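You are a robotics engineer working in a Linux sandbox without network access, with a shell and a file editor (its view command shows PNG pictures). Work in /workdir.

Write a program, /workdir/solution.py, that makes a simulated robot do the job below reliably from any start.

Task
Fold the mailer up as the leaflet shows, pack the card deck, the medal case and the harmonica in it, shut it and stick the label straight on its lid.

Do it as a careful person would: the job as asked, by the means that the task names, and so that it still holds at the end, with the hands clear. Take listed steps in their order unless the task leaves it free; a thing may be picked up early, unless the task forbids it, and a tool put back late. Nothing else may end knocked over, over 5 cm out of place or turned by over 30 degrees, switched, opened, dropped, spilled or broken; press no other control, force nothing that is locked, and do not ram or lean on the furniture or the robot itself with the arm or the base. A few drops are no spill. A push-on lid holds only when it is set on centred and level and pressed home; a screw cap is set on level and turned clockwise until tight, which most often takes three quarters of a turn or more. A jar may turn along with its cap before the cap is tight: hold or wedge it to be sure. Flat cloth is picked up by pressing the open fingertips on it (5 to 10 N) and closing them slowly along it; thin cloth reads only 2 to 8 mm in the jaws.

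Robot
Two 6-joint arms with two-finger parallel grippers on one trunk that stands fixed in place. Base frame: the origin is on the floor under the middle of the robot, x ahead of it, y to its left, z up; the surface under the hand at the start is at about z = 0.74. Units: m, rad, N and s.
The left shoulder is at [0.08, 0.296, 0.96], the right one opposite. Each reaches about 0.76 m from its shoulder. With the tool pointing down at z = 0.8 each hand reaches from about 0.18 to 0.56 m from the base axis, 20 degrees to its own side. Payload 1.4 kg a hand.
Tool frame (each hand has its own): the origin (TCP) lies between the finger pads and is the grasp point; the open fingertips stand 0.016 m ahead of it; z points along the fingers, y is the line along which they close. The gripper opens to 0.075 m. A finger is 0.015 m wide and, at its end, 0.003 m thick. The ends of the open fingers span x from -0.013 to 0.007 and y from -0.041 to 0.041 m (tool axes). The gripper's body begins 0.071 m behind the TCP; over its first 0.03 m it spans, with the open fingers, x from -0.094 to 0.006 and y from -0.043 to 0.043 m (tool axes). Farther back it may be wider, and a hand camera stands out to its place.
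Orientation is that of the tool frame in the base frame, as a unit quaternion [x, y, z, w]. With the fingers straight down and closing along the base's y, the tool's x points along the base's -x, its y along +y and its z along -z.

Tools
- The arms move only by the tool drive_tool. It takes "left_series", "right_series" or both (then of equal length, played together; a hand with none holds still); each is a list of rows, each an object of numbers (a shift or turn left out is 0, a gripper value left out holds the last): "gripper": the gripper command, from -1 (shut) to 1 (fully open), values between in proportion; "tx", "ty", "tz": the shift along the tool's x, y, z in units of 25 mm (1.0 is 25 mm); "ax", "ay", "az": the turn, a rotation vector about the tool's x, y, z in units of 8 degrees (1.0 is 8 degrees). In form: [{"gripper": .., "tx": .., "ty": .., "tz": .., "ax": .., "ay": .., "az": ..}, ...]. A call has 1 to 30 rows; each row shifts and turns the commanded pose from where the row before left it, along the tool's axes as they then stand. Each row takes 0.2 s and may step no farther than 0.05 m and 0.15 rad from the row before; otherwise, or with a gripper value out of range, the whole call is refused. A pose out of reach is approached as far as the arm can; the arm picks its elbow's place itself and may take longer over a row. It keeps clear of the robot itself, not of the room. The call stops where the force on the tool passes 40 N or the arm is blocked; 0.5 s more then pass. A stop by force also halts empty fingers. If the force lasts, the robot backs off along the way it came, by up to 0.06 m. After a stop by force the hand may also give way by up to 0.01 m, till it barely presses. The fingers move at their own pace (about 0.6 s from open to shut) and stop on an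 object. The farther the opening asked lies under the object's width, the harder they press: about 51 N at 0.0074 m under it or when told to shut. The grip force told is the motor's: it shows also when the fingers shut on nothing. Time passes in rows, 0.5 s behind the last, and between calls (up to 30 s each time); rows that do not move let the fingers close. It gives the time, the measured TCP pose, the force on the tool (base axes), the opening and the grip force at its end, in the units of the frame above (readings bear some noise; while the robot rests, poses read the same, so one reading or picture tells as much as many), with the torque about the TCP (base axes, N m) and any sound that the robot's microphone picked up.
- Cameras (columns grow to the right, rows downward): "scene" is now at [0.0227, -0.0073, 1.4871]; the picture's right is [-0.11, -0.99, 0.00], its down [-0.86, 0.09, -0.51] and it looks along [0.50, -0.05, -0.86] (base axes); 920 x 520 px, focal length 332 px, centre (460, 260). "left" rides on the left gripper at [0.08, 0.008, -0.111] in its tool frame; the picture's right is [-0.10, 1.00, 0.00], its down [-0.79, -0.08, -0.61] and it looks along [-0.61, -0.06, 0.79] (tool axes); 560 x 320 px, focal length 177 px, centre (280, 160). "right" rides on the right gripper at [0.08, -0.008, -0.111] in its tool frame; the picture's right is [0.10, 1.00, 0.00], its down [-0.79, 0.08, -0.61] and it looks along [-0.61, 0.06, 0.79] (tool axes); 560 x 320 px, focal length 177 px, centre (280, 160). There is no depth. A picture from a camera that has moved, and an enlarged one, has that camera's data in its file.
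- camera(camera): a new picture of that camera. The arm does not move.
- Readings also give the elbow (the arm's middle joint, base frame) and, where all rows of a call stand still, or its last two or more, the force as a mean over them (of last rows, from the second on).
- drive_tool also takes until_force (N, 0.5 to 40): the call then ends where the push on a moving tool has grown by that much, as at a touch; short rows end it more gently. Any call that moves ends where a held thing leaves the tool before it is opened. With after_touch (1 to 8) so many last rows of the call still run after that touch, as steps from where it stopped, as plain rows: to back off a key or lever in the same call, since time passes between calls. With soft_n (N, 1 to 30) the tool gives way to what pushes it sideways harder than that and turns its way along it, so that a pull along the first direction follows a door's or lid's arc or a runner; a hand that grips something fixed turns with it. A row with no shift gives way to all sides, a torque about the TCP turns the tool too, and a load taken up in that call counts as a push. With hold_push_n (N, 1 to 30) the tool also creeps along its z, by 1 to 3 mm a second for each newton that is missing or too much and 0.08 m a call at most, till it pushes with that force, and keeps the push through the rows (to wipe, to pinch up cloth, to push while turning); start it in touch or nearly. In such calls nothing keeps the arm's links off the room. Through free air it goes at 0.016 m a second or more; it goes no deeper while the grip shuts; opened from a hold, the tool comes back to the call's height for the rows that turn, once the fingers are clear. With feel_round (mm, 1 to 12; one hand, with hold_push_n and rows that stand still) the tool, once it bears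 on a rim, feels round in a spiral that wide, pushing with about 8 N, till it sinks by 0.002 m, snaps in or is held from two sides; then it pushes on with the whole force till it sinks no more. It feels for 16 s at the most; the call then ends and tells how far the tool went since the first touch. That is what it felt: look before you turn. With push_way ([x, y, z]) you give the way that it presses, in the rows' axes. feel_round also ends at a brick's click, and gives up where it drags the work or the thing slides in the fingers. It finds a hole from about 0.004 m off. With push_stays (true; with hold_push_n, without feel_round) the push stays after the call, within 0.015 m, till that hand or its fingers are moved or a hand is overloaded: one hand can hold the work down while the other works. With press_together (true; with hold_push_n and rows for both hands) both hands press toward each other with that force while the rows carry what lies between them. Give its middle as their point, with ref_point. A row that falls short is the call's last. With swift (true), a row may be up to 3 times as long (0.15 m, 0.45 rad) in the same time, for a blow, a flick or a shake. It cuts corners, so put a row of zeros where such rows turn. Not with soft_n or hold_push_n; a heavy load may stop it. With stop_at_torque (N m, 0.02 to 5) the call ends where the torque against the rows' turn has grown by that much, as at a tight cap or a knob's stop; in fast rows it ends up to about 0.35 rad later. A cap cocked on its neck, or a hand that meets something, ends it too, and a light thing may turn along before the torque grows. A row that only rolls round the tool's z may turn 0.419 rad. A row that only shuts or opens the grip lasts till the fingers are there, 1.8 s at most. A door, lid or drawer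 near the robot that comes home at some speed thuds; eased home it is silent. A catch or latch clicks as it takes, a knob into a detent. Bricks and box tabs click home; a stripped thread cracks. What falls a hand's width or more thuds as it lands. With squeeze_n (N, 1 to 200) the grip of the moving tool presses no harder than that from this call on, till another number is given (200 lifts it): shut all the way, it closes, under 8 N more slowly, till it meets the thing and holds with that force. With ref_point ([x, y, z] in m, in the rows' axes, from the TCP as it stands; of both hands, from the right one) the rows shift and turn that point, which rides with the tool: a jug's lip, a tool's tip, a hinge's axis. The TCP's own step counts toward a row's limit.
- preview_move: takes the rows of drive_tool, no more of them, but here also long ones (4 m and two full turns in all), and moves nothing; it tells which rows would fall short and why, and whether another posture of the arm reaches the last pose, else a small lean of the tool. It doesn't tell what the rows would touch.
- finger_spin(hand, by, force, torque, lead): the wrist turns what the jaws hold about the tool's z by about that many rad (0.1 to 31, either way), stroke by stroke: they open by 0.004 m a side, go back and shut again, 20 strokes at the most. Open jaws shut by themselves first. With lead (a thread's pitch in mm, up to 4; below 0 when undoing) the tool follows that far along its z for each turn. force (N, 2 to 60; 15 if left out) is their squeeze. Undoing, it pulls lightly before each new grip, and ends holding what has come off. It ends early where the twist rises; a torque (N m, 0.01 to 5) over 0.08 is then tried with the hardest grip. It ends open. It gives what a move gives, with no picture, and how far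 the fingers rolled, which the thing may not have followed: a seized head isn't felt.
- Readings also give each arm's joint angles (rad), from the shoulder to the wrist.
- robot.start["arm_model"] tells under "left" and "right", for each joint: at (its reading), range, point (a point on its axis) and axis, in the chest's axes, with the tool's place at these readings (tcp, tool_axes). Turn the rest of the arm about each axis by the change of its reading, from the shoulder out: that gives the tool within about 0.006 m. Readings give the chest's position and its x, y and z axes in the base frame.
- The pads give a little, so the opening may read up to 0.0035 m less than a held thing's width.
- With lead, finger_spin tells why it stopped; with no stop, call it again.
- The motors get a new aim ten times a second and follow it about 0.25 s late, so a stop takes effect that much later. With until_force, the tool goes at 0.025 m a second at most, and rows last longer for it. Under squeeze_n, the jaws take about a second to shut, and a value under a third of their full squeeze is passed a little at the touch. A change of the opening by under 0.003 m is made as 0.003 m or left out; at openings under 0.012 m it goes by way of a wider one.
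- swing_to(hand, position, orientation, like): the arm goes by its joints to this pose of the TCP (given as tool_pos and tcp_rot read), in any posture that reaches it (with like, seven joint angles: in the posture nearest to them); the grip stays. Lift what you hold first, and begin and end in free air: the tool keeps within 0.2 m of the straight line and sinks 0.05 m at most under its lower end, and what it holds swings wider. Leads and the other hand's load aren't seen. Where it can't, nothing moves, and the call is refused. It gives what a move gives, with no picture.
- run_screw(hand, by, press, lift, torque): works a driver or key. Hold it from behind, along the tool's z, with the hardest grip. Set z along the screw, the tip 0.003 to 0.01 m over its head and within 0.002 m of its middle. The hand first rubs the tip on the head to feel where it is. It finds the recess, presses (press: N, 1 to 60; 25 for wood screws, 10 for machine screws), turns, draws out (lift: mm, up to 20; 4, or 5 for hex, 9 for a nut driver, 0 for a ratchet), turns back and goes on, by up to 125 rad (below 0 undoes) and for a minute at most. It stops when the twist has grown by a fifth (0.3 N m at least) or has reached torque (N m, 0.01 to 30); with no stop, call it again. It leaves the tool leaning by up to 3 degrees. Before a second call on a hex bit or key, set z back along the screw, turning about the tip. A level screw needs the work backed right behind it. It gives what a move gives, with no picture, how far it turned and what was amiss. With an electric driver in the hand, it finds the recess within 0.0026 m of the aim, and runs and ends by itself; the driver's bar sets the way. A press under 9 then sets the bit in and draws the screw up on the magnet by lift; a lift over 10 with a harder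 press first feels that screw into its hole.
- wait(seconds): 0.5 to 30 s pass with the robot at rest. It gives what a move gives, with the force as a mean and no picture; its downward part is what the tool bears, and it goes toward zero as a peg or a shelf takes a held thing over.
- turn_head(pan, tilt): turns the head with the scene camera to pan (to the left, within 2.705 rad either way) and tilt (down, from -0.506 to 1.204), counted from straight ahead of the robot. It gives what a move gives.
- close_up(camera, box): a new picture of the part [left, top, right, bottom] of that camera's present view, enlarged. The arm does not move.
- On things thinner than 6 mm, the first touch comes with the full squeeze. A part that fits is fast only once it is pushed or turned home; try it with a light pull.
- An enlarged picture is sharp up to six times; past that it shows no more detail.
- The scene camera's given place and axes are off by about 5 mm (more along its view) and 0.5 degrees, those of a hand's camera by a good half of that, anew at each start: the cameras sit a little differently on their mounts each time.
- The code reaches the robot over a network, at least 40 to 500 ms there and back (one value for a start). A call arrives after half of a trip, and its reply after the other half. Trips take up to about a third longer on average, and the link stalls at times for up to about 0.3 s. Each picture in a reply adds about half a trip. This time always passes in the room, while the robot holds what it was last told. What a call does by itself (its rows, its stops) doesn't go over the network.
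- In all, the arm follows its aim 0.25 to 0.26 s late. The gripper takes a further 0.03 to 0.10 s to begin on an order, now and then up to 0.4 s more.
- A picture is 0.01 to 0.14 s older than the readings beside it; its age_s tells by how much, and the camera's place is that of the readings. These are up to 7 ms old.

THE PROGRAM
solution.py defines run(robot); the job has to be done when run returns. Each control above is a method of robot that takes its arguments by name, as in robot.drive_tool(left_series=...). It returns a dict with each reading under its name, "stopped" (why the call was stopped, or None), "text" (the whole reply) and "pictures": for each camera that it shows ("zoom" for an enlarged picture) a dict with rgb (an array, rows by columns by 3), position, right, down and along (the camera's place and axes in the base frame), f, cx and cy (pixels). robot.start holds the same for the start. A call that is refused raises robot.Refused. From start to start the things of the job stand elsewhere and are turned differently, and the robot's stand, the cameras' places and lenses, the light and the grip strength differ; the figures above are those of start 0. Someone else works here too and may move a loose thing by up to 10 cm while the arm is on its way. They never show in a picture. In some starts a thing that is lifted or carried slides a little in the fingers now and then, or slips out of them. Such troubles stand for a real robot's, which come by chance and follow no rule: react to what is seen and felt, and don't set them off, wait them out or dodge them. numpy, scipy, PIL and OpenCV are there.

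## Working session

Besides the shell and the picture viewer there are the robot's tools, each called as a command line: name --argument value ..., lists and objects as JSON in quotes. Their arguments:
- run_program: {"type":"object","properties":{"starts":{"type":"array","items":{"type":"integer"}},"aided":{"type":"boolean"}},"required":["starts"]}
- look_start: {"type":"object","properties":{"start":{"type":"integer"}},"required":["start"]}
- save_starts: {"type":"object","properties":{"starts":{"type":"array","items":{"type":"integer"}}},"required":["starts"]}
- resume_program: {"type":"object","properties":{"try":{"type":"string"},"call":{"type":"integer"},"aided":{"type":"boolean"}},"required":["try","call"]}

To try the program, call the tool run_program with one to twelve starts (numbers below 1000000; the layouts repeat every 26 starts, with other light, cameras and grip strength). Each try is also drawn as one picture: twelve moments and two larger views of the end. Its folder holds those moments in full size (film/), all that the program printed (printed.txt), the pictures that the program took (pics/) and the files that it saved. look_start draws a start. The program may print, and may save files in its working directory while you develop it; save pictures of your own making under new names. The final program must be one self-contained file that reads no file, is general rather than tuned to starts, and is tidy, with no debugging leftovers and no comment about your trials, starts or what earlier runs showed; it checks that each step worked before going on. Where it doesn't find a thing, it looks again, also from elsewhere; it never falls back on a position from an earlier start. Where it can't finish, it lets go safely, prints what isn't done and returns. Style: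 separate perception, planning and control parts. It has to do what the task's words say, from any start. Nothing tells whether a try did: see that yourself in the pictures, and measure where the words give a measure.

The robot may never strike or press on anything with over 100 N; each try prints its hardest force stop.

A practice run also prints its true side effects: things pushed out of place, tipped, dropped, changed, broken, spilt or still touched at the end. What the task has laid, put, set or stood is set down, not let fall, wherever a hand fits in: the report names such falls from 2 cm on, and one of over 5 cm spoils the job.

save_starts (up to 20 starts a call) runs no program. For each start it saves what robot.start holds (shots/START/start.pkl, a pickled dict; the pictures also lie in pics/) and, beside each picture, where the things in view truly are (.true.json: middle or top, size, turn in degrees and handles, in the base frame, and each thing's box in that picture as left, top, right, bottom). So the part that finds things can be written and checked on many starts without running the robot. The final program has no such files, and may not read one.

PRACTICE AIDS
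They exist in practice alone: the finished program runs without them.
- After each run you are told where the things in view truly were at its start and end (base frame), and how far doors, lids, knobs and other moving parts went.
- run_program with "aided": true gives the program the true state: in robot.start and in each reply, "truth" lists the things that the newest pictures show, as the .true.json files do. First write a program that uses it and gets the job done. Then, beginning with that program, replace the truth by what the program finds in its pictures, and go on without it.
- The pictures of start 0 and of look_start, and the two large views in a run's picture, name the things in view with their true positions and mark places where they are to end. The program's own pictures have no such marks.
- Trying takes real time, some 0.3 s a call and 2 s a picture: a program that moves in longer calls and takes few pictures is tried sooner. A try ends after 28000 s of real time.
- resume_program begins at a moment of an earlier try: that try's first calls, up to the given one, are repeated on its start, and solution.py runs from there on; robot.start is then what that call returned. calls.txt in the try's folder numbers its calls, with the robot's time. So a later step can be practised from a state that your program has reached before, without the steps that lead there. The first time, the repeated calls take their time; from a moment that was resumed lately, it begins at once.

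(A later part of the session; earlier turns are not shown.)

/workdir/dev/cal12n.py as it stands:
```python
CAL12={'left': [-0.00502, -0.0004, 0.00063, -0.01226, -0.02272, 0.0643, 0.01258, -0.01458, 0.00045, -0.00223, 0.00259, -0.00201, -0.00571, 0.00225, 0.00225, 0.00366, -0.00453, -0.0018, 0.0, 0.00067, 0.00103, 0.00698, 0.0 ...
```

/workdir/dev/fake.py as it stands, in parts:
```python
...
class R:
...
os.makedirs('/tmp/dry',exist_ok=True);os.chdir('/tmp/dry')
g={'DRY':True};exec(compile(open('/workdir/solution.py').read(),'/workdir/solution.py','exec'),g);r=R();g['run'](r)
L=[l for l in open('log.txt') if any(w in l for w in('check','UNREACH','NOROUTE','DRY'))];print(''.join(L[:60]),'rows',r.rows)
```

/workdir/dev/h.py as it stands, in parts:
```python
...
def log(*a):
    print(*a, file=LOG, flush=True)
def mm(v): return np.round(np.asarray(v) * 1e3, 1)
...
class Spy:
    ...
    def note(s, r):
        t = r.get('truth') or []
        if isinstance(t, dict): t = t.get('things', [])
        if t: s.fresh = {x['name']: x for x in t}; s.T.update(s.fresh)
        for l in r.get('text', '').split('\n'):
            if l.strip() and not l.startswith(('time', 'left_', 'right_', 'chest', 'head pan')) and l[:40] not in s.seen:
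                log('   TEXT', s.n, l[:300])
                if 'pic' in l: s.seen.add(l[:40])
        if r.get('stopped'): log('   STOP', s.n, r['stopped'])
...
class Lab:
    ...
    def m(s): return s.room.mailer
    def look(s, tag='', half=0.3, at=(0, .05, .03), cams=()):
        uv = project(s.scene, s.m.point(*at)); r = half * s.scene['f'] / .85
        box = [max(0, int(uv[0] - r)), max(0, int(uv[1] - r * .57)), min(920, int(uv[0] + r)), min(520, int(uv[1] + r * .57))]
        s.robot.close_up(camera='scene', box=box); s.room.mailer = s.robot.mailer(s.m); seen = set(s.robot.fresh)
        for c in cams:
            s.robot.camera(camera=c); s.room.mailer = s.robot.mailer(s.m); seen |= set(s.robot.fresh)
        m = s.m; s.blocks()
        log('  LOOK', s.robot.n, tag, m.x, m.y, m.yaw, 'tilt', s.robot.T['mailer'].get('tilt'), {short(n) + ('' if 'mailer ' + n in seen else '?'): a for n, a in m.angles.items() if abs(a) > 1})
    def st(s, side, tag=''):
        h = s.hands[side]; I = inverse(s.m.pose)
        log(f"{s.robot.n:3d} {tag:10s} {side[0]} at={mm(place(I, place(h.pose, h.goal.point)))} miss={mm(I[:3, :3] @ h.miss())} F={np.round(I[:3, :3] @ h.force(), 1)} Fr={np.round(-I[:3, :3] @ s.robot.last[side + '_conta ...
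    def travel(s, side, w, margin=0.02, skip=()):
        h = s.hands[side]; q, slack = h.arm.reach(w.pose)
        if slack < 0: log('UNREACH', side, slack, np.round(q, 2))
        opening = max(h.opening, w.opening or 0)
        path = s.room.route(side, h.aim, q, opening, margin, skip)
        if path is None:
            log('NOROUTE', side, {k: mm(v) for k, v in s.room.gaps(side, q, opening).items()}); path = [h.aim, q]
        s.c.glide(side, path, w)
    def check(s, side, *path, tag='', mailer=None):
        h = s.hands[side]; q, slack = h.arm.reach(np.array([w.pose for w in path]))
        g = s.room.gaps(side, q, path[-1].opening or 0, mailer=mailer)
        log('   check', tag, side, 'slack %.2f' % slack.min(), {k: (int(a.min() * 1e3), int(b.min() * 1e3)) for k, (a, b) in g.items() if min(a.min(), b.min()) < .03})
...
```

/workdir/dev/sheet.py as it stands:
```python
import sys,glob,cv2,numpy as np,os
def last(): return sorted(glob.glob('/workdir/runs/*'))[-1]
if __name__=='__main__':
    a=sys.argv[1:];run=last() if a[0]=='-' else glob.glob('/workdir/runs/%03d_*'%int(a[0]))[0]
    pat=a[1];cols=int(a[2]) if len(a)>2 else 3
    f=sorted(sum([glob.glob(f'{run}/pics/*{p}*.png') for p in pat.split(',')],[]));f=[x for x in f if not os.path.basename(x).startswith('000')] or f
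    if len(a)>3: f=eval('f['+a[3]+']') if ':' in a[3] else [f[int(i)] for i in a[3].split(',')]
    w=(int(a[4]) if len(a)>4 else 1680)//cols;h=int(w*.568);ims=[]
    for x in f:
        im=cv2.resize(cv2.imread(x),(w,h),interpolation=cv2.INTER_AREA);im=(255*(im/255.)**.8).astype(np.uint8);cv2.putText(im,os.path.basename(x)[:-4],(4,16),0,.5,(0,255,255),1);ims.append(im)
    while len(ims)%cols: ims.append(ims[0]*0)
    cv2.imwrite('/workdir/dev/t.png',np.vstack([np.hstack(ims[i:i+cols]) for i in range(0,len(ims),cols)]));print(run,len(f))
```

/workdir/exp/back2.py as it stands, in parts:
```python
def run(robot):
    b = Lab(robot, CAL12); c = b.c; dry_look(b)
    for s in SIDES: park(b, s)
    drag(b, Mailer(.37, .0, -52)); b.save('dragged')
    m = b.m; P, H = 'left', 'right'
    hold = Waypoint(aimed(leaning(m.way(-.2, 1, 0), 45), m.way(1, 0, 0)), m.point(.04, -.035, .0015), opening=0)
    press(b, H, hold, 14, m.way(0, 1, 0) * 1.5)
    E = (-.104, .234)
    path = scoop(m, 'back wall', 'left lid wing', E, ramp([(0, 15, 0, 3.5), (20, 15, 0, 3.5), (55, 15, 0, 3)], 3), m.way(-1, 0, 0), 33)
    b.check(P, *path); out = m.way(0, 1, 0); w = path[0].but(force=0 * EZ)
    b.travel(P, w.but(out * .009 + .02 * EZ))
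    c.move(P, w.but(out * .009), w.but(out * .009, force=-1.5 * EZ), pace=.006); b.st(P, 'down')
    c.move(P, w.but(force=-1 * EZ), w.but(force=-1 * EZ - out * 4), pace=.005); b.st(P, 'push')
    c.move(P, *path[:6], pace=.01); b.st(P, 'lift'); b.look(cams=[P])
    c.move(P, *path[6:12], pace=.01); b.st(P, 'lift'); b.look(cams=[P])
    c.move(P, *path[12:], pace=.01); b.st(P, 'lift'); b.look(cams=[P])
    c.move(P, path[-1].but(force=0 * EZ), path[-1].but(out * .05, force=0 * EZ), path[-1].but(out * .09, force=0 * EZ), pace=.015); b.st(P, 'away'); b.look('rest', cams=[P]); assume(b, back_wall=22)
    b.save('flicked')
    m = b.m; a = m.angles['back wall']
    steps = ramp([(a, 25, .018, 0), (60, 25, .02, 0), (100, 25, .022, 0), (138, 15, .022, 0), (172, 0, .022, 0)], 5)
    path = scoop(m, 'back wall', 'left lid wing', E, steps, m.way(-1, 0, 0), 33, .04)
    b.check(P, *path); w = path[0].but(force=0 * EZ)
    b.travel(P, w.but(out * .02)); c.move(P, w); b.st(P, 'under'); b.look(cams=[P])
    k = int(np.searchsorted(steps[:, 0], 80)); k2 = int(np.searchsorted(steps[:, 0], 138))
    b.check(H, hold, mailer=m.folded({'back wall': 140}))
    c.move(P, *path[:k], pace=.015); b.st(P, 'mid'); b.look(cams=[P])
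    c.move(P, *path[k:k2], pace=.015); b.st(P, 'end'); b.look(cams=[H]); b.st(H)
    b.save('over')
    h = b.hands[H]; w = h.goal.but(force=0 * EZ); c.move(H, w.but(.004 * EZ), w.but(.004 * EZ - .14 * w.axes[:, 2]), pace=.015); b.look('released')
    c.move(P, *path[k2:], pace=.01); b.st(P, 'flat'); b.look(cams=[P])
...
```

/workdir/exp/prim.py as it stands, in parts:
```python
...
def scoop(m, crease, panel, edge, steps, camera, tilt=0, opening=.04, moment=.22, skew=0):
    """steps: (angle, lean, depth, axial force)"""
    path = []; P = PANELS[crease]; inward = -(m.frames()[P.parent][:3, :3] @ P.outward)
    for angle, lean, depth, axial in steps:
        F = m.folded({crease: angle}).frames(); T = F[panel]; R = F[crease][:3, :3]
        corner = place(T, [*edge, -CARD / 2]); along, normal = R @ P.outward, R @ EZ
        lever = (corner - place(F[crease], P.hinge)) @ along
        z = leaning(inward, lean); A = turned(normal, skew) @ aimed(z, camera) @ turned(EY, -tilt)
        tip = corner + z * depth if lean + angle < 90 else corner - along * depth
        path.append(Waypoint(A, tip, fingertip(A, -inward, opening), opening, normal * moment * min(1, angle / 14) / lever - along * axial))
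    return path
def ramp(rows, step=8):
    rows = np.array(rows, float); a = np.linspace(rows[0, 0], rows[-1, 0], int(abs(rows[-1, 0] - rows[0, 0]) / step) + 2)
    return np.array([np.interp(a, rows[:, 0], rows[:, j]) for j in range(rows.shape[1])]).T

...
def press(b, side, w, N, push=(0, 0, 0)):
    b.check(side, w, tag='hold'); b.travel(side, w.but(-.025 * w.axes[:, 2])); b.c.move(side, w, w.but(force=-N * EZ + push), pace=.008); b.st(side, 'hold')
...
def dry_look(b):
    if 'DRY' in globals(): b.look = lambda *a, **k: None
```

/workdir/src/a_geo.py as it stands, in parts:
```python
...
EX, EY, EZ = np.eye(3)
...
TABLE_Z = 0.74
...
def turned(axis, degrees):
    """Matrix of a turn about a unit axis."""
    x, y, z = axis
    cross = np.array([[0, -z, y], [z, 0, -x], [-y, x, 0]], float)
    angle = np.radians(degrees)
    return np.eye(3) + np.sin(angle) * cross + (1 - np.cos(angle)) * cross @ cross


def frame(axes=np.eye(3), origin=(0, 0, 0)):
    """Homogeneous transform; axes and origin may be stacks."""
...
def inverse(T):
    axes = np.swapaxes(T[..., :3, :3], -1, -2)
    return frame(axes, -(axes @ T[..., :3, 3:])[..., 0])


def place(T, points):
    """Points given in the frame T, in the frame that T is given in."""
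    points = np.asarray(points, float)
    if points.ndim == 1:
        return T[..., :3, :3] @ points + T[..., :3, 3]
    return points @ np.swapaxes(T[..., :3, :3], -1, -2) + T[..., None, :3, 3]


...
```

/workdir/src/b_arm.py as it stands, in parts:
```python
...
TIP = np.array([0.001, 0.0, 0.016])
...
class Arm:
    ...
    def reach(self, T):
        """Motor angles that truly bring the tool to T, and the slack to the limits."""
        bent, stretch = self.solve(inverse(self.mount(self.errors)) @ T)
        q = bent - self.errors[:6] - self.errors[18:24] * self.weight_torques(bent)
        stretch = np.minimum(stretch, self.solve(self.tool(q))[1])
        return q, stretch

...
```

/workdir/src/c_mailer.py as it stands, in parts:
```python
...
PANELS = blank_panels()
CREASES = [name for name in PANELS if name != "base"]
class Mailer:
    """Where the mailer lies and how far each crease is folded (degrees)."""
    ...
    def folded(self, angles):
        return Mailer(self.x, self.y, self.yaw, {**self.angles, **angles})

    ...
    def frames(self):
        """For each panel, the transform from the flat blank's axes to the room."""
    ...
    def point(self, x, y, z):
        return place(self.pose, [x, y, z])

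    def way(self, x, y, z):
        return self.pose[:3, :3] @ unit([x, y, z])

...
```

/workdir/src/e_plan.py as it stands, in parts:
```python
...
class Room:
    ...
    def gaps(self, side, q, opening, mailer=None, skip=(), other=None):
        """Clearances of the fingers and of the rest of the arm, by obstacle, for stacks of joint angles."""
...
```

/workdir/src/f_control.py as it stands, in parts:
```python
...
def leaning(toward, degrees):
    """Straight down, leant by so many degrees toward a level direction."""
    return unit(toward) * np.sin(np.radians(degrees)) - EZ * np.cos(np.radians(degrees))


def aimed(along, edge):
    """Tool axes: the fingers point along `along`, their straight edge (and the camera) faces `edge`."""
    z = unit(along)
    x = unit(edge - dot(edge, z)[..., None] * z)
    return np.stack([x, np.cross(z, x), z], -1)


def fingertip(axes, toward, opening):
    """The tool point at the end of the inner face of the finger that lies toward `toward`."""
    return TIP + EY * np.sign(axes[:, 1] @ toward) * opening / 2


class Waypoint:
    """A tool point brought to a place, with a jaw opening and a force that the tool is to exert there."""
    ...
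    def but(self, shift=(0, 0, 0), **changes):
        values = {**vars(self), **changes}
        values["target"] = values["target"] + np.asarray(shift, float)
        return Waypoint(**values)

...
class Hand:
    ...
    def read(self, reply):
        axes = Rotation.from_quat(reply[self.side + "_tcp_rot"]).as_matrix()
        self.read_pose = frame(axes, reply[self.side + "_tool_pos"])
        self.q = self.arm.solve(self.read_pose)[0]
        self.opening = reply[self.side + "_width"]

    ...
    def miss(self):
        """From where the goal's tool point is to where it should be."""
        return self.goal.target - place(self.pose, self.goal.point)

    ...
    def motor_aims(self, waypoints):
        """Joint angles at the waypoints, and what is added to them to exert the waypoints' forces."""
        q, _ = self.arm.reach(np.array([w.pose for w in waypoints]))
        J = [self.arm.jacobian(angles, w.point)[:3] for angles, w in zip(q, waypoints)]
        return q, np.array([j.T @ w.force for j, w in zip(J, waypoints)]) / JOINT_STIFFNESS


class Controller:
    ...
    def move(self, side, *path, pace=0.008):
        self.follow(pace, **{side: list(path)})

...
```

```bash
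cd /workdir; cat >> exp/prim.py <<'E'

def flat_panels(m): 
    F = m.frames(); return [k for k in PANELS if F[k][2, 2] > .998 and F[k][2, 3] < TABLE_Z + .02]
def plan_hold(room, side, spots, states, others=(), N=14):
    arm = room.hands[side].arm
    A = np.array([aimed(leaning(turned(EZ, d) @ EX, l), turned(EZ, d + r) @ EX) for l in (10, 22, 34, 46) for d in range(0, 360, 20) for r in range(0, 360, 45)])
    A, P = np.tile(A, (len(spots), 1, 1)), np.repeat(spots, len(A), 0)
    q, slack = arm.reach(frame(A, P - A @ TIP)); qc, sc = arm.reach(frame(A, P - A @ TIP - N / 430 * EZ))
    score = np.minimum(np.minimum(slack, sc) * .08, .035); keep = score > .015
    A, P, q, qc, score = A[keep], P[keep], q[keep], qc[keep], score[keep]
    def tighten(gaps):
        nonlocal A, P, q, qc, score
        for name, (f, r) in gaps.items(): score = np.minimum(score, r if name == 'table' else np.minimum(f + .012, r))
        keep = np.argsort(-score)[:max(40, len(score) // 2)]; A, P, q, qc, score = A[keep], P[keep], q[keep], qc[keep], score[keep]
    tighten(room.gaps(side, q, 0, skip=['mailer', 'arm']))
    g = room.gaps(side, qc, 0, skip=['mailer', 'arm']); tighten({k: g[k] for k in ('platform', 'trunk')})
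    for s in states: tighten({'m': room.gaps(side, q, 0, mailer=s, skip=flat_panels(s) + ['arm'])['mailer']})
    for o in others:
        tighten({'a': room.gaps(side, q, 0, skip=['mailer'], other=o)['arm']}); tighten({'a': room.gaps(side, qc, 0, skip=['mailer'], other=o)['arm']})
    k = np.argmax(score - .006 * A[:, 2, 2] - .001 * abs(q[:, 5]))
    log('   check holdplan', side, len(A), 'score %.3f' % score[k], np.round(A[k][:, 2], 2), np.round(q[k], 2), mm(place(inverse(states[0].pose), P[k])))
    return Waypoint(A[k], P[k], opening=0)
def postures(b, side, path, n=5):
    path = [path[int(i)] for i in np.linspace(0, len(path) - 1, n)]; q, push = b.hands[side].motor_aims(path)
    return [(a, w.opening or 0) for a, w in zip(q + push, path)]
E
python3 - <<'E'
s=open('/workdir/exp/back2.py').read()
s=s.replace("Mailer(.37, .0, -52)","Mailer(.41, .0, -50)")
s=s.replace("""    hold = Waypoint(aimed(leaning(m.way(-.2, 1, 0), 45), m.way(1, 0, 0)), m.point(.04, -.035, .0015), opening=0)
    press(b, H, hold, 14, m.way(0, 1, 0) * 1.5)
    E = (-.104, .234)
""","""    E = (-.104, .234)
    def big(m, a):
        steps = ramp([(a, 25, .018, 0, 33), (60, 25, .02, 0, 33), (90, 30, .022, 0, 30), (138, 15, .022, 0, 10), (172, 0, .022, 0, 10)], 5)
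        return steps, [scoop(m, 'back wall', 'left lid wing', E, [s[:4]], m.way(-1, 0, 0), s[4], .04)[0] for s in steps]
    t0 = time.time(); hold = plan_hold(b.room, H, [m.point(x, -.04, .0015) for x in (0, .04, .075)], [m.folded({'back wall': a}) for a in (138, 120)], postures(b, P, big(m, 20)[1][:-6]))
    log('   check time', time.time() - t0)
    press(b, H, hold, 14, m.way(0, 1, 0) * 1.5)
""")
s=s.replace("""    steps = ramp([(a, 25, .018, 0), (60, 25, .02, 0), (100, 25, .022, 0), (138, 15, .022, 0), (172, 0, .022, 0)], 5)
    path = scoop(m, 'back wall', 'left lid wing', E, steps, m.way(-1, 0, 0), 33, .04)
""","""    steps, path = big(m, a)
""")
open('/workdir/exp/back2.py','w').write(s)
E
dev/mk prim+back2
```

```text
   check drag True {'left': (array([0.48, 0.17, 0.74]), array([0.38, 0.15, 0.74])), 'right': (array([ 0.38, -0.19,  0.74]), array([ 0.52, -0.2 ,  0.74]))}
   check holdplan right 40 score 0.013 [ 0.55  0.46 -0.69] [-0.3   0.7   2.36 -0.62  1.88 -1.3 ] [ 75.  -40.    1.5]
   check time 0.43949437141418457
   check hold right slack 0.69 {'table': (1, 35), 'mailer': (-1, 32)}
   check  left slack 0.78 {'table': (-2, 49), 'mailer': (0, 74)}
   check  left slack 0.68 {'table': (23, 97), 'platform': (44, -8), 'mailer': (-2, 49), 'arm': (4, 28)}
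   check  right slack 0.69 {'table': (1, 35), 'mailer': (-1, 6)}
 rows 301
```

```bash
cd /workdir; sed -i 's/(138, 15, .022, 0, 10), (172, 0, .022, 0, 10)/(138, 20, .022, 0, 15), (172, 20, .022, 0, 5)/' exp/back2.py; dev/mk prim+back2
```

```text
   check drag True {'left': (array([0.48, 0.17, 0.74]), array([0.38, 0.15, 0.74])), 'right': (array([ 0.38, -0.19,  0.74]), array([ 0.52, -0.2 ,  0.74]))}
   check holdplan right 40 score 0.013 [ 0.55  0.46 -0.69] [-0.3   0.7   2.36 -0.62  1.88 -1.3 ] [ 75.  -40.    1.5]
   check time 0.40396976470947266
   check hold right slack 0.69 {'table': (1, 35), 'mailer': (-1, 32)}
   check  left slack 0.78 {'table': (-2, 49), 'mailer': (0, 74)}
   check  left slack 0.68 {'table': (23, 97), 'mailer': (-2, 49), 'arm': (21, 49)}
   check  right slack 0.69 {'table': (1, 35), 'mailer': (-1, 6)}
 rows 301
```

run_program --starts '[12]' --aided true

```text
start 12: the program ran to its end; ended at 89 s after 49 calls; force stops 0; side effects: none; picture: runs/021_start12/film.png
truly, at the start (base frame, m): mailer middle [0.41, 0.033, 0.741], turned -87.0 degrees; card deck middle [0.47, 0.441, 0.748], turned -139.0 degrees; mailer inside top [0.414, 0.033, 0.743], turned -87.0 degrees; medal case middle [0.597, 0.334, 0.748], turned -174.0 degrees; harmonica middle [0.296, -0.266, 0.748], turned -151.0 degrees; label middle [0.524, -0.319, 0.815], turned -88.0 degrees; mailer left front ear middle [0.31, 0.15, 0.741], turned to -0.0 degrees (shut 90.0, open 0.0); mailer left wall top middle [0.402, 0.208, 0.741], turned to 0.0 degrees (shut 90.0, open 0.0); mailer left inner wall middle [0.4, 0.247, 0.741], turned to 0.0 degrees (shut 90.0, open 0.0); mailer left outer wall middle [0.403, 0.168, 0.741], turned to -0.0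 degrees (shut 90.0, open 0.0); mailer right front ear middle [0.321, -0.093, 0.741], turned to -0.0 degrees (shut 90.0, open 0.0); mailer front wall middle [0.315, 0.029, 0.741], turned to -0.0 degrees (shut 90.0, open 0.0); mailer left back ear middle [0.498, 0.159, 0.741], turned to 0.0 degrees (shut 90.0, open 0.0); mailer right outer wall middle [0.416, -0.102, 0.741], turned to -0.0 degrees (shut 90.0, open 0.0); mailer right wall top middle [0.418, -0.142, 0.741], turned to 0.0 degrees (shut 90.0, open 0.0); mailer back wall middle [0.505, 0.037, 0.741], turned to -0.0 degrees (shut 90.0, open 0.0)
truly, at the end (base frame, m): mailer middle [0.414, 0.003, 0.742], turned -51.0 degrees; card deck middle [0.47, 0.441, 0.748], turned -139.0 degrees; mailer inside top [0.417, 0.006, 0.743], turned -51.0 degrees; medal case middle [0.597, 0.334, 0.748], turned -174.0 degrees; harmonica middle [0.296, -0.266, 0.748], turned -151.0 degrees; label middle [0.524, -0.319, 0.815], turned -88.0 degrees; mailer right front ear middle [0.417, -0.15, 0.742], turned to 0.0 degrees (shut 90.0, open 0.0); mailer front wall middle [0.34, -0.057, 0.742], turned to 0.0 degrees (shut 90.0, open 0.0); mailer left back ear middle [0.41, 0.157, 0.742], turned to 0.0 degrees (shut 90.0, open 0.0); mailer left outer wall middle [0.328, 0.108, 0.741], turned to -0.0 degrees (shut 90.0, open 0.0); mailer left lid wing middle [0.488, 0.211, 0.742], turned to 0.0 degrees (shut 90.0, open 0.0); mailer right outer wall middle [0.499, -0.102, 0.742], turned to 0.0 degrees (shut 90.0, open 0.0); mailer left wall top middle [0.303, 0.139, 0.742], turned to 0.1 degrees (shut 90.0, open 0.0); mailer back wall middle [0.488, 0.063, 0.741], turned to -0.0 degrees (shut 90.0, open 0.0); mailer right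 wall top middle [0.524, -0.133, 0.742], turned to -0.0 degrees (shut 90.0, open 0.0); mailer left inner wall middle [0.279, 0.169, 0.742], turned to 0.0 degrees (shut 90.0, open 0.0)
truly, parts that move: mailer left front ear turns from 90 (shut) to 0 (open) degrees: -0 at the start, -0 to -0 on the way, 0 at the end; mailer left wall top turns from 90 (shut) to 0 (open) degrees: 0 at the start, 0 to 0.1 on the way, 0.1 at the end; mailer left inner wall turns from 90 (shut) to 0 (open) degrees: 0 at the start, 0 to 0 on the way, 0 at the end; mailer left outer wall turns from 90 (shut) to 0 (open) degrees: -0 at the start, -0 to -0 on the way, -0 at the end; mailer right front ear turns from 90 (shut) to 0 (open) degrees: -0 at the start, -0 to -0 on the way, 0 at the end; mailer front wall turns from 90 (shut) to 0 (open) degrees: -0 at the start, -0 to -0 on the way, 0 at the end; mailer left back ear turns from 90 (shut) to 0 (open) degrees: 0 at the start, 0 to 0 on the way, 0 at the end; mailer right outer wall turns from 90 (shut) to 0 (open) degrees: -0 at the start, -0 to -0 on the way, 0 at the end
```

```bash
cd /workdir; dev/lg; python3 dev/sheet.py - zoom,left,right 5 1: 1400
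```

```text
/workdir/runs/021_start12
   TEXT 1 left joints allow a turn about the tool's z of: [2.094, -2.269]
   TEXT 2 right joints allow a turn about the tool's z of: [2.269, -2.269]
   TEXT 3 left joints allow a turn about the tool's z of: [2.094, -2.094]
   TEXT 4 right joints allow a turn about the tool's z of: [2.094, -2.094]
   TEXT 5 left joints allow a turn about the tool's z of: [2.094, -2.094]
   TEXT 5 right joints allow a turn about the tool's z of: [2.094, -2.094]
  5 down       l at=[-135.5   78.5    0.5] miss=[ 0.5  1.5 -0.5] F=[ 0.3  0.5 -9.7] Fr=[ 0.6  0.3 -9.6] w=0.0
  5 down       r at=[224.3 -41.2   1.8] miss=[ 0.7  1.2 -1.8] F=[ -0.4   0.6 -10.9] Fr=[  0.6   2.2 -12. ] w=0.0
   TEXT 6 left joints allow a turn about the tool's z of: [2.094, -2.094]
   TEXT 6 right joints allow a turn about the tool's z of: [2.094, -2.094]
  6 dragged    l at=[-119.4  -19.7    0.6] miss=[-3.6  0.6 -0.6] F=[ 1.3 -3.6 -8.8] Fr=[ 1.3 -3.7 -6.8] w=0.0
  6 dragged    r at=[234.9 112.8   2.8] miss=[  1.8 -11.1  -2.8] F=[-0.7  2.7 -6.4] Fr=[-1.   5.3 -5.8] w=0.0
   TEXT 7 left joints allow a turn about the tool's z of: [2.094, -2.094]
   TEXT 7 right joints allow a turn about the tool's z of: [2.094, -2.094]
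   TEXT 8 3.11 times; it has an f, cx and cy of its own
  LOOK 8 drag 0.407 0.008 -59.0 tilt 0 {}
   TEXT 9 left joints allow a turn about the tool's z of: [2.094, -2.094]
   TEXT 10 right joints allow a turn about the tool's z of: [2.094, -2.094]
   TEXT 11 left joints allow a turn about the tool's z of: [2.094, -2.094]
   TEXT 11 right joints allow a turn about the tool's z of: [2.094, -2.094]
 11 down       l at=[-135.   199.2    0.5] miss=[-0.   0.8 -0.5] F=[ 0.1  0.4 -9.3] Fr=[  3.1   3.8 -10.4] w=0.0
 11 down       r at=[226.  -40.1   2. ] miss=[-1.   0.1 -2. ] F=[-0.3  0.3 -9.3] Fr=[  0.2   0.8 -11.8] w=0.0
   TEXT 12 left joints allow a turn about the tool's z of: [2.094, -2.094]
   TEXT 12 right joints allow a turn about the tool's z of: [2.094, -2.094]
 12 dragged    l at=[-155.5  173.6    0.6] miss=[-0.7  1.3 -0.6] F=[-2.8 -3.2 -8. ] Fr=[-2.2 -3.8 -8. ] w=0.0
 12 dragged    r at=[240.5   4.6   2.7] miss=[ -3.6 -10.5  -2.7] F=[ 0.8  3.1 -7.3] Fr=[ 0.8  6.3 -6.3] w=0.0
   TEXT 13 left joints allow a turn about the tool's z of: [2.094, -2.094]
   TEXT 13 right joints allow a turn about the tool's z of: [2.094, -2.094]
   TEXT 14 3.11 times; it has an f, cx and cy of its own
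  LOOK 14 drag 0.413 0.002 -51.0 tilt 0 {}
CHECKPOINT dragged 14
   TEXT 15 right joints allow a turn about the tool's z of: [0.698, -3.491]
   TEXT 16 right joints allow a turn about the tool's z of: [0.698, -3.491]
 16 hold       r at=[ 75.4 -40.4  -0.6] miss=[-0.4  0.4  2.1] F=[ -0.1   1.2 -13.2] Fr=[  0.2   2.4 -14. ] w=0.0
   TEXT 17 left joints allow a turn about the tool's z of: [1.222, -2.967]
   TEXT 18 left joints allow a turn about the tool's z of: [1.222, -2.967]
 18 down       l at=[-104.9  242.9    1.1] miss=[ 0.9  0.1 -2.6] F=[ 1.2  0.2 -3.9] Fr=[ 0.2 -1.  -4.3] w=39.8
   TEXT 19 left joints allow a turn about the tool's z of: [1.222, -2.967]
 19 push       l at=[-103.7  232.2    1.1] miss=[-0.3  1.8 -2.6] F=[ 0.6 -3.6 -2.8] Fr=[ 3.3 -0.9 -3.9] w=40.3
   TEXT 20 left joints allow a turn about the tool's z of: [1.222, -2.967]
 20 lift       l at=[-109.   203.    37.9] miss=[ 5.  25.8  4.4] F=[-0.4 -0.6  1.6] Fr=[-0.6 -1.3  1.7] w=40.1
   TEXT 21 3.10 times; it has an f, cx and cy of its own
   TEXT 22 taken
  LOOK 22  0.414 0.003 -51.0 tilt 0 {}
   TEXT 23 left joints allow a turn about the tool's z of: [1.222, -2.967]
 23 lift       l at=[-111.   179.9   83.4] miss=[ 7.2 27.1  7.7] F=[ 0.5 -0.  -0.9] Fr=[-0.5 -0.8  0. ] w=40.1
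   TEXT 24 3.11 times; it has an f, cx and cy of its own
   TEXT 25 taken
  LOOK 25  0.414 0.003 -51.0 tilt 0 {}
   TEXT 26 left joints allow a turn about the tool's z of: [1.396, -2.793]
 26 lift       l at=[-112.7  137.1  132.9] miss=[ 8.8 22.1  9.6] F=[-0.6  0.   0.8] Fr=[-1.6 -3.6 -0.5] w=40.1
   TEXT 27 3.11 times; it has an f, cx and cy of its own
   TEXT 28 taken
  LOOK 28  0.414 0.003 -51.0 tilt 0 {}
   TEXT 29 left joints allow a turn about the tool's z of: [1.222, -2.967]
 29 away       l at=[-104.7  250.5  142.3] miss=[ 0.9 -1.3  0.2] F=[-0.1 -0.2  0.1] Fr=[1.5 3.6 0.2] w=40.1
   TEXT 30 3.11 times; it has an f, cx and cy of its own
   TEXT 31 taken
  LOOK 31 rest 0.414 0.003 -51.0 tilt 0 {}
CHECKPOINT flicked 31
   TEXT 32 left joints allow a turn about the tool's z of: [1.222, -2.967]
   TEXT 33 left joints allow a turn about the tool's z of: [1.222, -2.967]
 33 under      l at=[-100.3  246.1    2. ] miss=[ -3.7 -19.7 -19.8] F=[ 3.  -1.8 -7.6] Fr=[ 1.7 -5.1 -5.8] w=40.1
   TEXT 34 3.11 times; it has an f, cx and cy of its own
   TEXT 35 taken
  LOOK 35  0.414 0.003 -51.0 tilt 0 {}
   TEXT 36 left joints allow a turn about the tool's z of: [1.396, -2.618]
 36 mid        l at=[-106.5   83.2  150.4] miss=[2.5 7.6 0. ] F=[-0.  -0.3  0. ] Fr=[-1.9 -3.2 -1.6] w=40.1
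   TEXT 37 3.11 times; it has an f, cx and cy of its own
   TEXT 38 taken
  LOOK 38  0.414 0.003 -51.0 tilt 0 {}
   TEXT 39 left joints allow a turn about the tool's z of: [1.92, -2.269]
 39 end        l at=[-108.3  -57.1  101.3] miss=[4.3 4.2 2.9] F=[-0.3  0.2  0.5] Fr=[ 2.4  0.5 -0.6] w=40.1
   TEXT 40 3.11 times; it has an f, cx and cy of its own
   TEXT 41 taken
  LOOK 41  0.414 0.003 -51.0 tilt 0 {}
 41            r at=[ 76.  -41.6  -0.6] miss=[-0.8  0.2  2.1] F=[ -0.2   1.3 -13.5] Fr=[  0.3   2.8 -13.8] w=0.0
CHECKPOINT over 41
   TEXT 42 right joints allow a turn about the tool's z of: [0.873, -3.491]
   TEXT 43 3.11 times; it has an f, cx and cy of its own
  LOOK 43 released 0.414 0.003 -51.0 tilt 0 {}
   TEXT 44 left joints allow a turn about the tool's z of: [1.92, -2.269]
 44 flat       l at=[-104.3  -91.9   20.7] miss=[ 0.3 -0.4  2.1] F=[-0.1 -0.1 -0.2] Fr=[ 3.2  0.5 -1.2] w=40.1
   TEXT 45 3.11 times; it has an f, cx and cy of its own
   TEXT 46 taken
  LOOK 46  0.414 0.003 -51.0 tilt 0 {}
   TEXT 47 left joints allow a turn about the tool's z of: [1.396, -2.793]
   TEXT 48 3.11 times; it has an f, cx and cy of its own
   TEXT 49 taken
  LOOK 49 rest 0.414 0.003 -51.0 tilt 0 {}
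CHECKPOINT back 49
/workdir/runs/021_start12 20
```

View /workdir/dev/t.png

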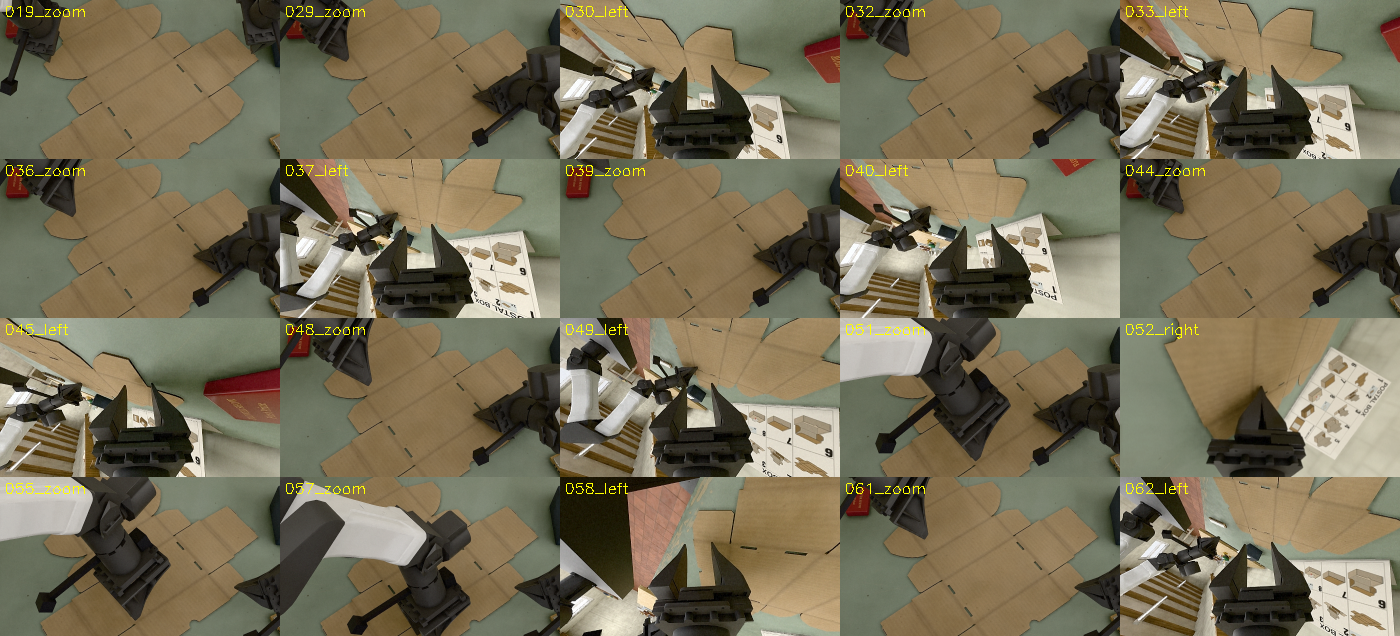

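```bash
cd /workdir; python3 - <<'E'
s=open('dev/h.py').read()
s=s.replace("('time', 'left_', 'right_', 'chest', 'head pan'))","('time', 'left_', 'right_', 'chest', 'head pan', 'left joints allow', 'right joints allow', 'taken')) and 'of its own' not in l")
open('dev/h.py','w').write(s)
s=open('exp/prim.py').read()
s=s.replace("path.append(Waypoint(A, tip, fingertip(A, -inward, opening), opening,","path.append(Waypoint(A, tip, fingertip(A, -inward, opening) + EX * .005 * np.clip(tilt / 10, -1, 1), opening,")
open('exp/prim.py','w').write(s)
E
cat > exp/flick1.py <<'E'
def flick(b, P, path, out, N, pace=.01, rest=1.0):
    c = b.c; w = path[0].but(force=0 * EZ); h = b.hands[P]
    b.travel(P, w.but(out * .007 + .015 * EZ))
    c.move(P, w.but(out * .007), w.but(out * .007, force=-3 * EZ), pace=.006); b.st(P, 'down')
    dz = -h.miss()[2] * EZ; w = w.but(dz)
    c.move(P, w.but(out * .007, force=-rest * EZ), w.but(force=-rest * EZ - out * 2), w.but(force=-rest * EZ - out * N), pace=.006); b.st(P, 'push')
    dz = dz - out * (h.miss() @ out)
    c.move(P, *[p.but(dz) for p in path[1:]], pace=pace); b.st(P, 'lift')
    return dz
def run(robot):
    b = Lab(robot, CAL12); c = b.c; dry_look(b)
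    m = b.m; P, H = 'left', 'right'
    hold = plan_hold(b.room, H, [m.point(-.02, 0, .0015)], [m.folded({'back wall': 60})])
    press(b, H, hold, 18, m.way(0, 1, 0) * 2)
    for E, tilt, lean, N, skew, pace in (((-.104, .234), 33, 15, 6, 0, .008), ((-.104, .234), 33, 15, 4, 0, .008), ((-.104, .234), 33, 15, 4, 20, .008), ((-.104, .234), 15, 15, 4, 0, .008), ((-.104, .234), 15, 15, 4, 20, .008), ((-.104, .234), 33, 28, 4, 0, .008), ((-.104, .234), 33, 15, 4, 0, .003)):
        log('---', E, tilt, lean, N, skew, pace); m = b.m.folded({k: 0 for k in CREASES})
        path = scoop(m, 'back wall', 'left lid wing', E, ramp([(0, lean, 0, N), (11, lean, 0, N)], 2), m.way(-1, 0, 0), tilt, skew=skew)
        b.check(P, *path); out = m.way(0, 1, 0)
        flick(b, P, path, out, N, pace); b.look(half=.12, at=(-.03, .2, 0))
        c.move(P, b.hands[P].goal.but(force=0 * EZ), b.hands[P].goal.but(out * .025, force=0 * EZ), pace=.015); b.room.mailer = m
E
dev/mk prim+flick1 12 21:dragged
```

```text
   check holdplan right 40 score 0.035 [ 0.13  0.11 -0.98] [-0.72  1.    1.21  0.81  1.61 -0.03] [-20.    0.    1.5]
   check hold right slack 0.72 {'table': (2, 87), 'mailer': (0, 84)}
   check  left slack 0.90 {'table': (0, 51), 'mailer': (0, 77), 'arm': (233, -33)}
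   check  left slack 0.90 {'table': (0, 51), 'mailer': (0, 77), 'arm': (233, -33)}
   check  left slack 1.01 {'table': (0, 51), 'mailer': (0, 73), 'arm': (229, -30)}
   check  left slack 0.42 {'table': (0, 78), 'mailer': (-1, 79), 'arm': (241, -48)}
   check  left slack 0.71 {'table': (0, 78), 'mailer': (0, 81), 'arm': (242, -46)}
   check  left slack 0.55 {'table': (0, 50), 'mailer': (0, 78), 'arm': (247, -23)}
   check  left slack 0.90 {'table': (0, 51), 'mailer': (0, 77), 'arm': (233, -33)}
 rows 619
resume runs/021_start12 call 14
```

```bash
cd /workdir; python3 - <<'E'
s=open('exp/flick1.py').read()
s=s.replace("[m.folded({'back wall': 60})])","[m.folded({'back wall': 60})], postures(b, P, scoop(m, 'back wall', 'left lid wing', (-.104, .234), [(0, 15, 0, 6), (11, 15, 0, 6)], m.way(-1, 0, 0), 15), 2))")
open('exp/flick1.py','w').write(s)
s=open('dev/fake.py').read()
s=s.replace("r=R();g['run'](r)","""r=R()
if 'STATE' in g:
    import base64;st=pickle.loads(base64.b64decode(g['STATE']))
    for h in('left','right'):
        for d in(r.r,r.start): d[h+'_tool_pos']=list(st[h]['command'][:3,3]);d[h+'_tcp_rot']=list(Ro.from_matrix(st[h]['command'][:3,:3]).as_quat())
g['run'](r)""")
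open('dev/fake.py','w').write(s)
E
dev/mk prim+flick1 12 21:dragged
```

```text
   check holdplan right 40 score 0.035 [ 0.37  0.   -0.93] [-0.83  0.92  1.4   0.62  1.33  0.02] [-20.    0.    1.5]
   check hold right slack 0.92 {'table': (1, 74), 'mailer': (-1, 71)}
   check  left slack 0.90 {'table': (0, 51), 'mailer': (0, 77)}
   check  left slack 0.90 {'table': (0, 51), 'mailer': (0, 77)}
   check  left slack 1.01 {'table': (0, 51), 'mailer': (0, 73)}
   check  left slack 0.42 {'table': (0, 78), 'mailer': (-1, 79)}
   check  left slack 0.71 {'table': (0, 78), 'mailer': (0, 81)}
   check  left slack 0.55 {'table': (0, 50), 'mailer': (0, 78)}
   check  left slack 0.90 {'table': (0, 51), 'mailer': (0, 77)}
 rows 292
resume runs/021_start12 call 14
```

resume_program --try "021_start12" --call 14 --aided true

```text
start 12: the program ran to its end; ended at 115 s after 44 calls; force stops 0; side effects: keepsake box is still touched; picture: runs/022_start12/film.png
truly, at the start (base frame, m): mailer middle [0.41, 0.033, 0.741], turned -87.0 degrees; card deck middle [0.47, 0.441, 0.748], turned -139.0 degrees; mailer inside top [0.414, 0.033, 0.743], turned -87.0 degrees; medal case middle [0.597, 0.334, 0.748], turned -174.0 degrees; harmonica middle [0.296, -0.266, 0.748], turned -151.0 degrees; label middle [0.524, -0.319, 0.815], turned -88.0 degrees; mailer left front ear middle [0.31, 0.15, 0.741], turned to -0.0 degrees (shut 90.0, open 0.0); mailer left wall top middle [0.402, 0.208, 0.741], turned to 0.0 degrees (shut 90.0, open 0.0); mailer left inner wall middle [0.4, 0.247, 0.741], turned to 0.0 degrees (shut 90.0, open 0.0); mailer left outer wall middle [0.403, 0.168, 0.741], turned to -0.0 degrees (shut 90.0, open 0.0); mailer right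 front ear middle [0.321, -0.093, 0.741], turned to -0.0 degrees (shut 90.0, open 0.0); mailer front wall middle [0.315, 0.029, 0.741], turned to -0.0 degrees (shut 90.0, open 0.0); mailer left back ear middle [0.498, 0.159, 0.741], turned to 0.0 degrees (shut 90.0, open 0.0); mailer right outer wall middle [0.416, -0.102, 0.741], turned to -0.0 degrees (shut 90.0, open 0.0); mailer right wall top middle [0.418, -0.142, 0.741], turned to 0.0 degrees (shut 90.0, open 0.0); mailer back wall middle [0.505, 0.037, 0.741], turned to -0.0 degrees (shut 90.0, open 0.0)
truly, at the end (base frame, m): mailer middle [0.413, 0.002, 0.741], turned -51.0 degrees; card deck middle [0.47, 0.441, 0.748], turned -139.0 degrees; mailer inside top [0.416, 0.005, 0.743], turned -51.0 degrees; medal case middle [0.597, 0.334, 0.748], turned -174.0 degrees; harmonica middle [0.296, -0.266, 0.748], turned -151.0 degrees; label middle [0.524, -0.319, 0.815], turned -88.0 degrees; mailer left lid wing middle [0.489, 0.21, 0.742], turned to -0.0 degrees (shut 90.0, open 0.0); mailer front wall middle [0.339, -0.057, 0.742], turned to 0.0 degrees (shut 90.0, open 0.0); mailer back wall middle [0.488, 0.062, 0.742], turned to 0.0 degrees (shut 90.0, open 0.0); mailer left outer wall middle [0.329, 0.108, 0.741], turned to -0.0 degrees (shut 90.0, open 0.0); mailer tuck flap middle [0.631, 0.178, 0.742], turned to 0.3 degrees (shut 90.0, open 0.0); mailer lid middle [0.561, 0.121, 0.742], turned to -0.0 degrees (shut 90.0, open 0.0); mailer left front ear middle [0.264, 0.038, 0.742], turned to 0.0 degrees (shut 90.0, open 0.0); mailer left back ear middle [0.41, 0.156, 0.742], turned to 0.0 degrees (shut 90.0, open 0.0); mailer left wall top middle [0.304, 0.139, 0.742], turned to 0.1 degrees (shut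 90.0, open 0.0); mailer right outer wall middle [0.498, -0.103, 0.742], turned to 0.0 degrees (shut 90.0, open 0.0)
truly, parts that move: mailer left front ear turns from 90 (shut) to 0 (open) degrees: -0 at the start, -0 to -0 on the way, 0 at the end; mailer left wall top turns from 90 (shut) to 0 (open) degrees: 0 at the start, 0 to 0.1 on the way, 0.1 at the end; mailer left inner wall turns from 90 (shut) to 0 (open) degrees: 0 at the start, 0 to 0 on the way, 0 at the end; mailer left outer wall turns from 90 (shut) to 0 (open) degrees: -0 at the start, -0 to -0 on the way, -0 at the end; mailer right front ear turns from 90 (shut) to 0 (open) degrees: -0 at the start, -0 to -0 on the way, 0 at the end; mailer front wall turns from 90 (shut) to 0 (open) degrees: -0 at the start, -0 to -0 on the way, 0 at the end; mailer left back ear turns from 90 (shut) to 0 (open) degrees: 0 at the start, 0 to 0 on the way, 0 at the end; mailer right outer wall turns from 90 (shut) to 0 (open) degrees: -0 at the start, -0 to -0 on the way, 0 at the end
```

```bash
cd /workdir; dev/lg
```

```text
/workdir/runs/022_start12
 16 hold       r at=[-22.4  -2.7  -0.5] miss=[2.4 2.7 2. ] F=[  0.5   2.4 -19.1] Fr=[ -0.    1.4 -19.3] w=0.0
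--- (-0.104, 0.234) 33 15 6 0 0.008
 18 down       l at=[-104.   240.2   -1.4] miss=[-0.   0.8 -0.1] F=[ 0.1  0.  -3.4] Fr=[-2.3 -1.7 -4.1] w=39.8
 19 push       l at=[-108.9  228.5   -1.4] miss=[4.9 5.5 0. ] F=[ 0.8 -5.5 -2. ] Fr=[ 3.9 -1.6 -2.7] w=40.6
 20 lift       l at=[-114.2  178.    23.4] miss=[10.2 47.6  8.7] F=[-0.3 -0.2  1.5] Fr=[-3.4 -4.5  2.5] w=40.1
  LOOK 21  0.413 0.002 -51.0 tilt 0 {}
--- (-0.104, 0.234) 33 15 4 0 0.008
 24 down       l at=[-104.9  241.1   -1.6] miss=[ 0.9 -0.1  0.1] F=[ 0.7 -0.  -4.6] Fr=[ 0.2 -1.7 -3.9] w=39.8
 25 push       l at=[-107.1  230.8   -0.8] miss=[ 3.1  3.2 -0.8] F=[ 0.7 -3.5 -2.3] Fr=[ 0.4 -5.5 -1.1] w=40.3
 26 lift       l at=[-110.2  196.7   23.9] miss=[ 6.2 31.2  7.9] F=[-0.1 -0.3  1.9] Fr=[-3.2 -4.5  2.2] w=40.1
  LOOK 27  0.413 0.002 -51.0 tilt 0 {}
--- (-0.104, 0.234) 33 15 4 20 0.008
 30 down       l at=[-105.1  239.6   -2. ] miss=[1.1 1.4 0.5] F=[ 0.4  0.1 -3.9] Fr=[-0.1 -1.4 -5.5] w=39.8
 31 push       l at=[-103.4  231.8   -1.6] miss=[-0.6  2.2 -0.4] F=[-0.2 -3.7 -1.2] Fr=[ 4.1 -1.5 -2.4] w=40.3
 32 lift       l at=[-103.4  229.2   30.3] miss=[-0.6 -0.3  1. ] F=[-0.9 -4.5  1.8] Fr=[-0.8 -3.7  2.5] w=40.3
  LOOK 33  0.413 0.002 -51.0 tilt 0 {'BW': 7.0, 'LID': 5.1, 'LLW': 1.9}
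--- (-0.104, 0.234) 15 15 4 0 0.008
 36 down       l at=[-104.8  241.2   -1.6] miss=[ 0.8 -0.2  0.1] F=[-0.2 -0.2 -2.5] Fr=[-1.9 -2.7 -3.8] w=39.8
 37 push       l at=[-104.8  232.7   -0.7] miss=[ 0.8  1.3 -0.8] F=[-0.1 -3.7 -0.8] Fr=[ 0.8 -1.2 -0.6] w=40.3
 38 lift       l at=[-108.8  201.1   29.9] miss=[ 4.8 28.8  2. ] F=[ 0.1 -0.3  1.2] Fr=[-1.6 -2.2 -0.3] w=40.1
  LOOK 39  0.413 0.002 -51.0 tilt 0 {}
--- (-0.104, 0.234) 15 15 4 20 0.008
 42 down       l at=[-104.6  240.6   -2.1] miss=[0.6 0.4 0.6] F=[-0.2 -0.1 -2.9] Fr=[ 4.   4.  -4.2] w=39.8
 43 push       l at=[-105.   231.    -1.7] miss=[ 1.   3.  -0.4] F=[-0.2 -3.5 -0.8] Fr=[ 4.8  1.8 -2.2] w=40.3
 44 lift       l at=[-105.1  228.4   28.8] miss=[ 1.1 -0.3  2.5] F=[-0.5 -4.2  2.1] Fr=[-1.2 -5.8  1.5] w=40.3
  LOOK 45  0.413 0.002 -51.0 tilt 0 {'BW': 6.8, 'LID': 4.8, 'LLW': 1.7}
--- (-0.104, 0.234) 33 28 4 0 0.008
 48 down       l at=[-103.5  241.2   -0.9] miss=[-0.5 -0.2 -0.6] F=[-0.  -0.1 -3.5] Fr=[ 2.4  2.2 -5.3] w=39.8
 49 push       l at=[-106.4  231.    -0.2] miss=[ 2.4  3.  -0.7] F=[ 0.4 -3.9 -1.5] Fr=[ 2.5 -1.2 -1.3] w=40.3
 50 lift       l at=[-109.8  198.9   34. ] miss=[ 5.8 29.2 -1.5] F=[ 0.4 -0.5  0.1] Fr=[-1.6 -3.1  2. ] w=40.1
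  LOOK 51  0.413 0.002 -51.0 tilt 0 {}
--- (-0.104, 0.234) 33 15 4 0 0.003
 54 down       l at=[-104.8  241.9   -1.6] miss=[ 0.8 -0.9  0.1] F=[ 0.3 -0.2 -4. ] Fr=[ 1.2  2.3 -4.1] w=39.8
 55 push       l at=[-107.1  231.2   -0.9] miss=[ 3.1  2.8 -0.7] F=[ 0.2 -3.7 -1.5] Fr=[-0.4 -6.6 -0.9] w=40.3
 56 lift       l at=[-111.6  197.7   25.2] miss=[ 7.6 30.5  6.6] F=[ 0.2 -0.4  1.1] Fr=[-0.9 -1.2  1.8] w=40.1
  LOOK 57  0.413 0.002 -51.0 tilt 0 {}
```

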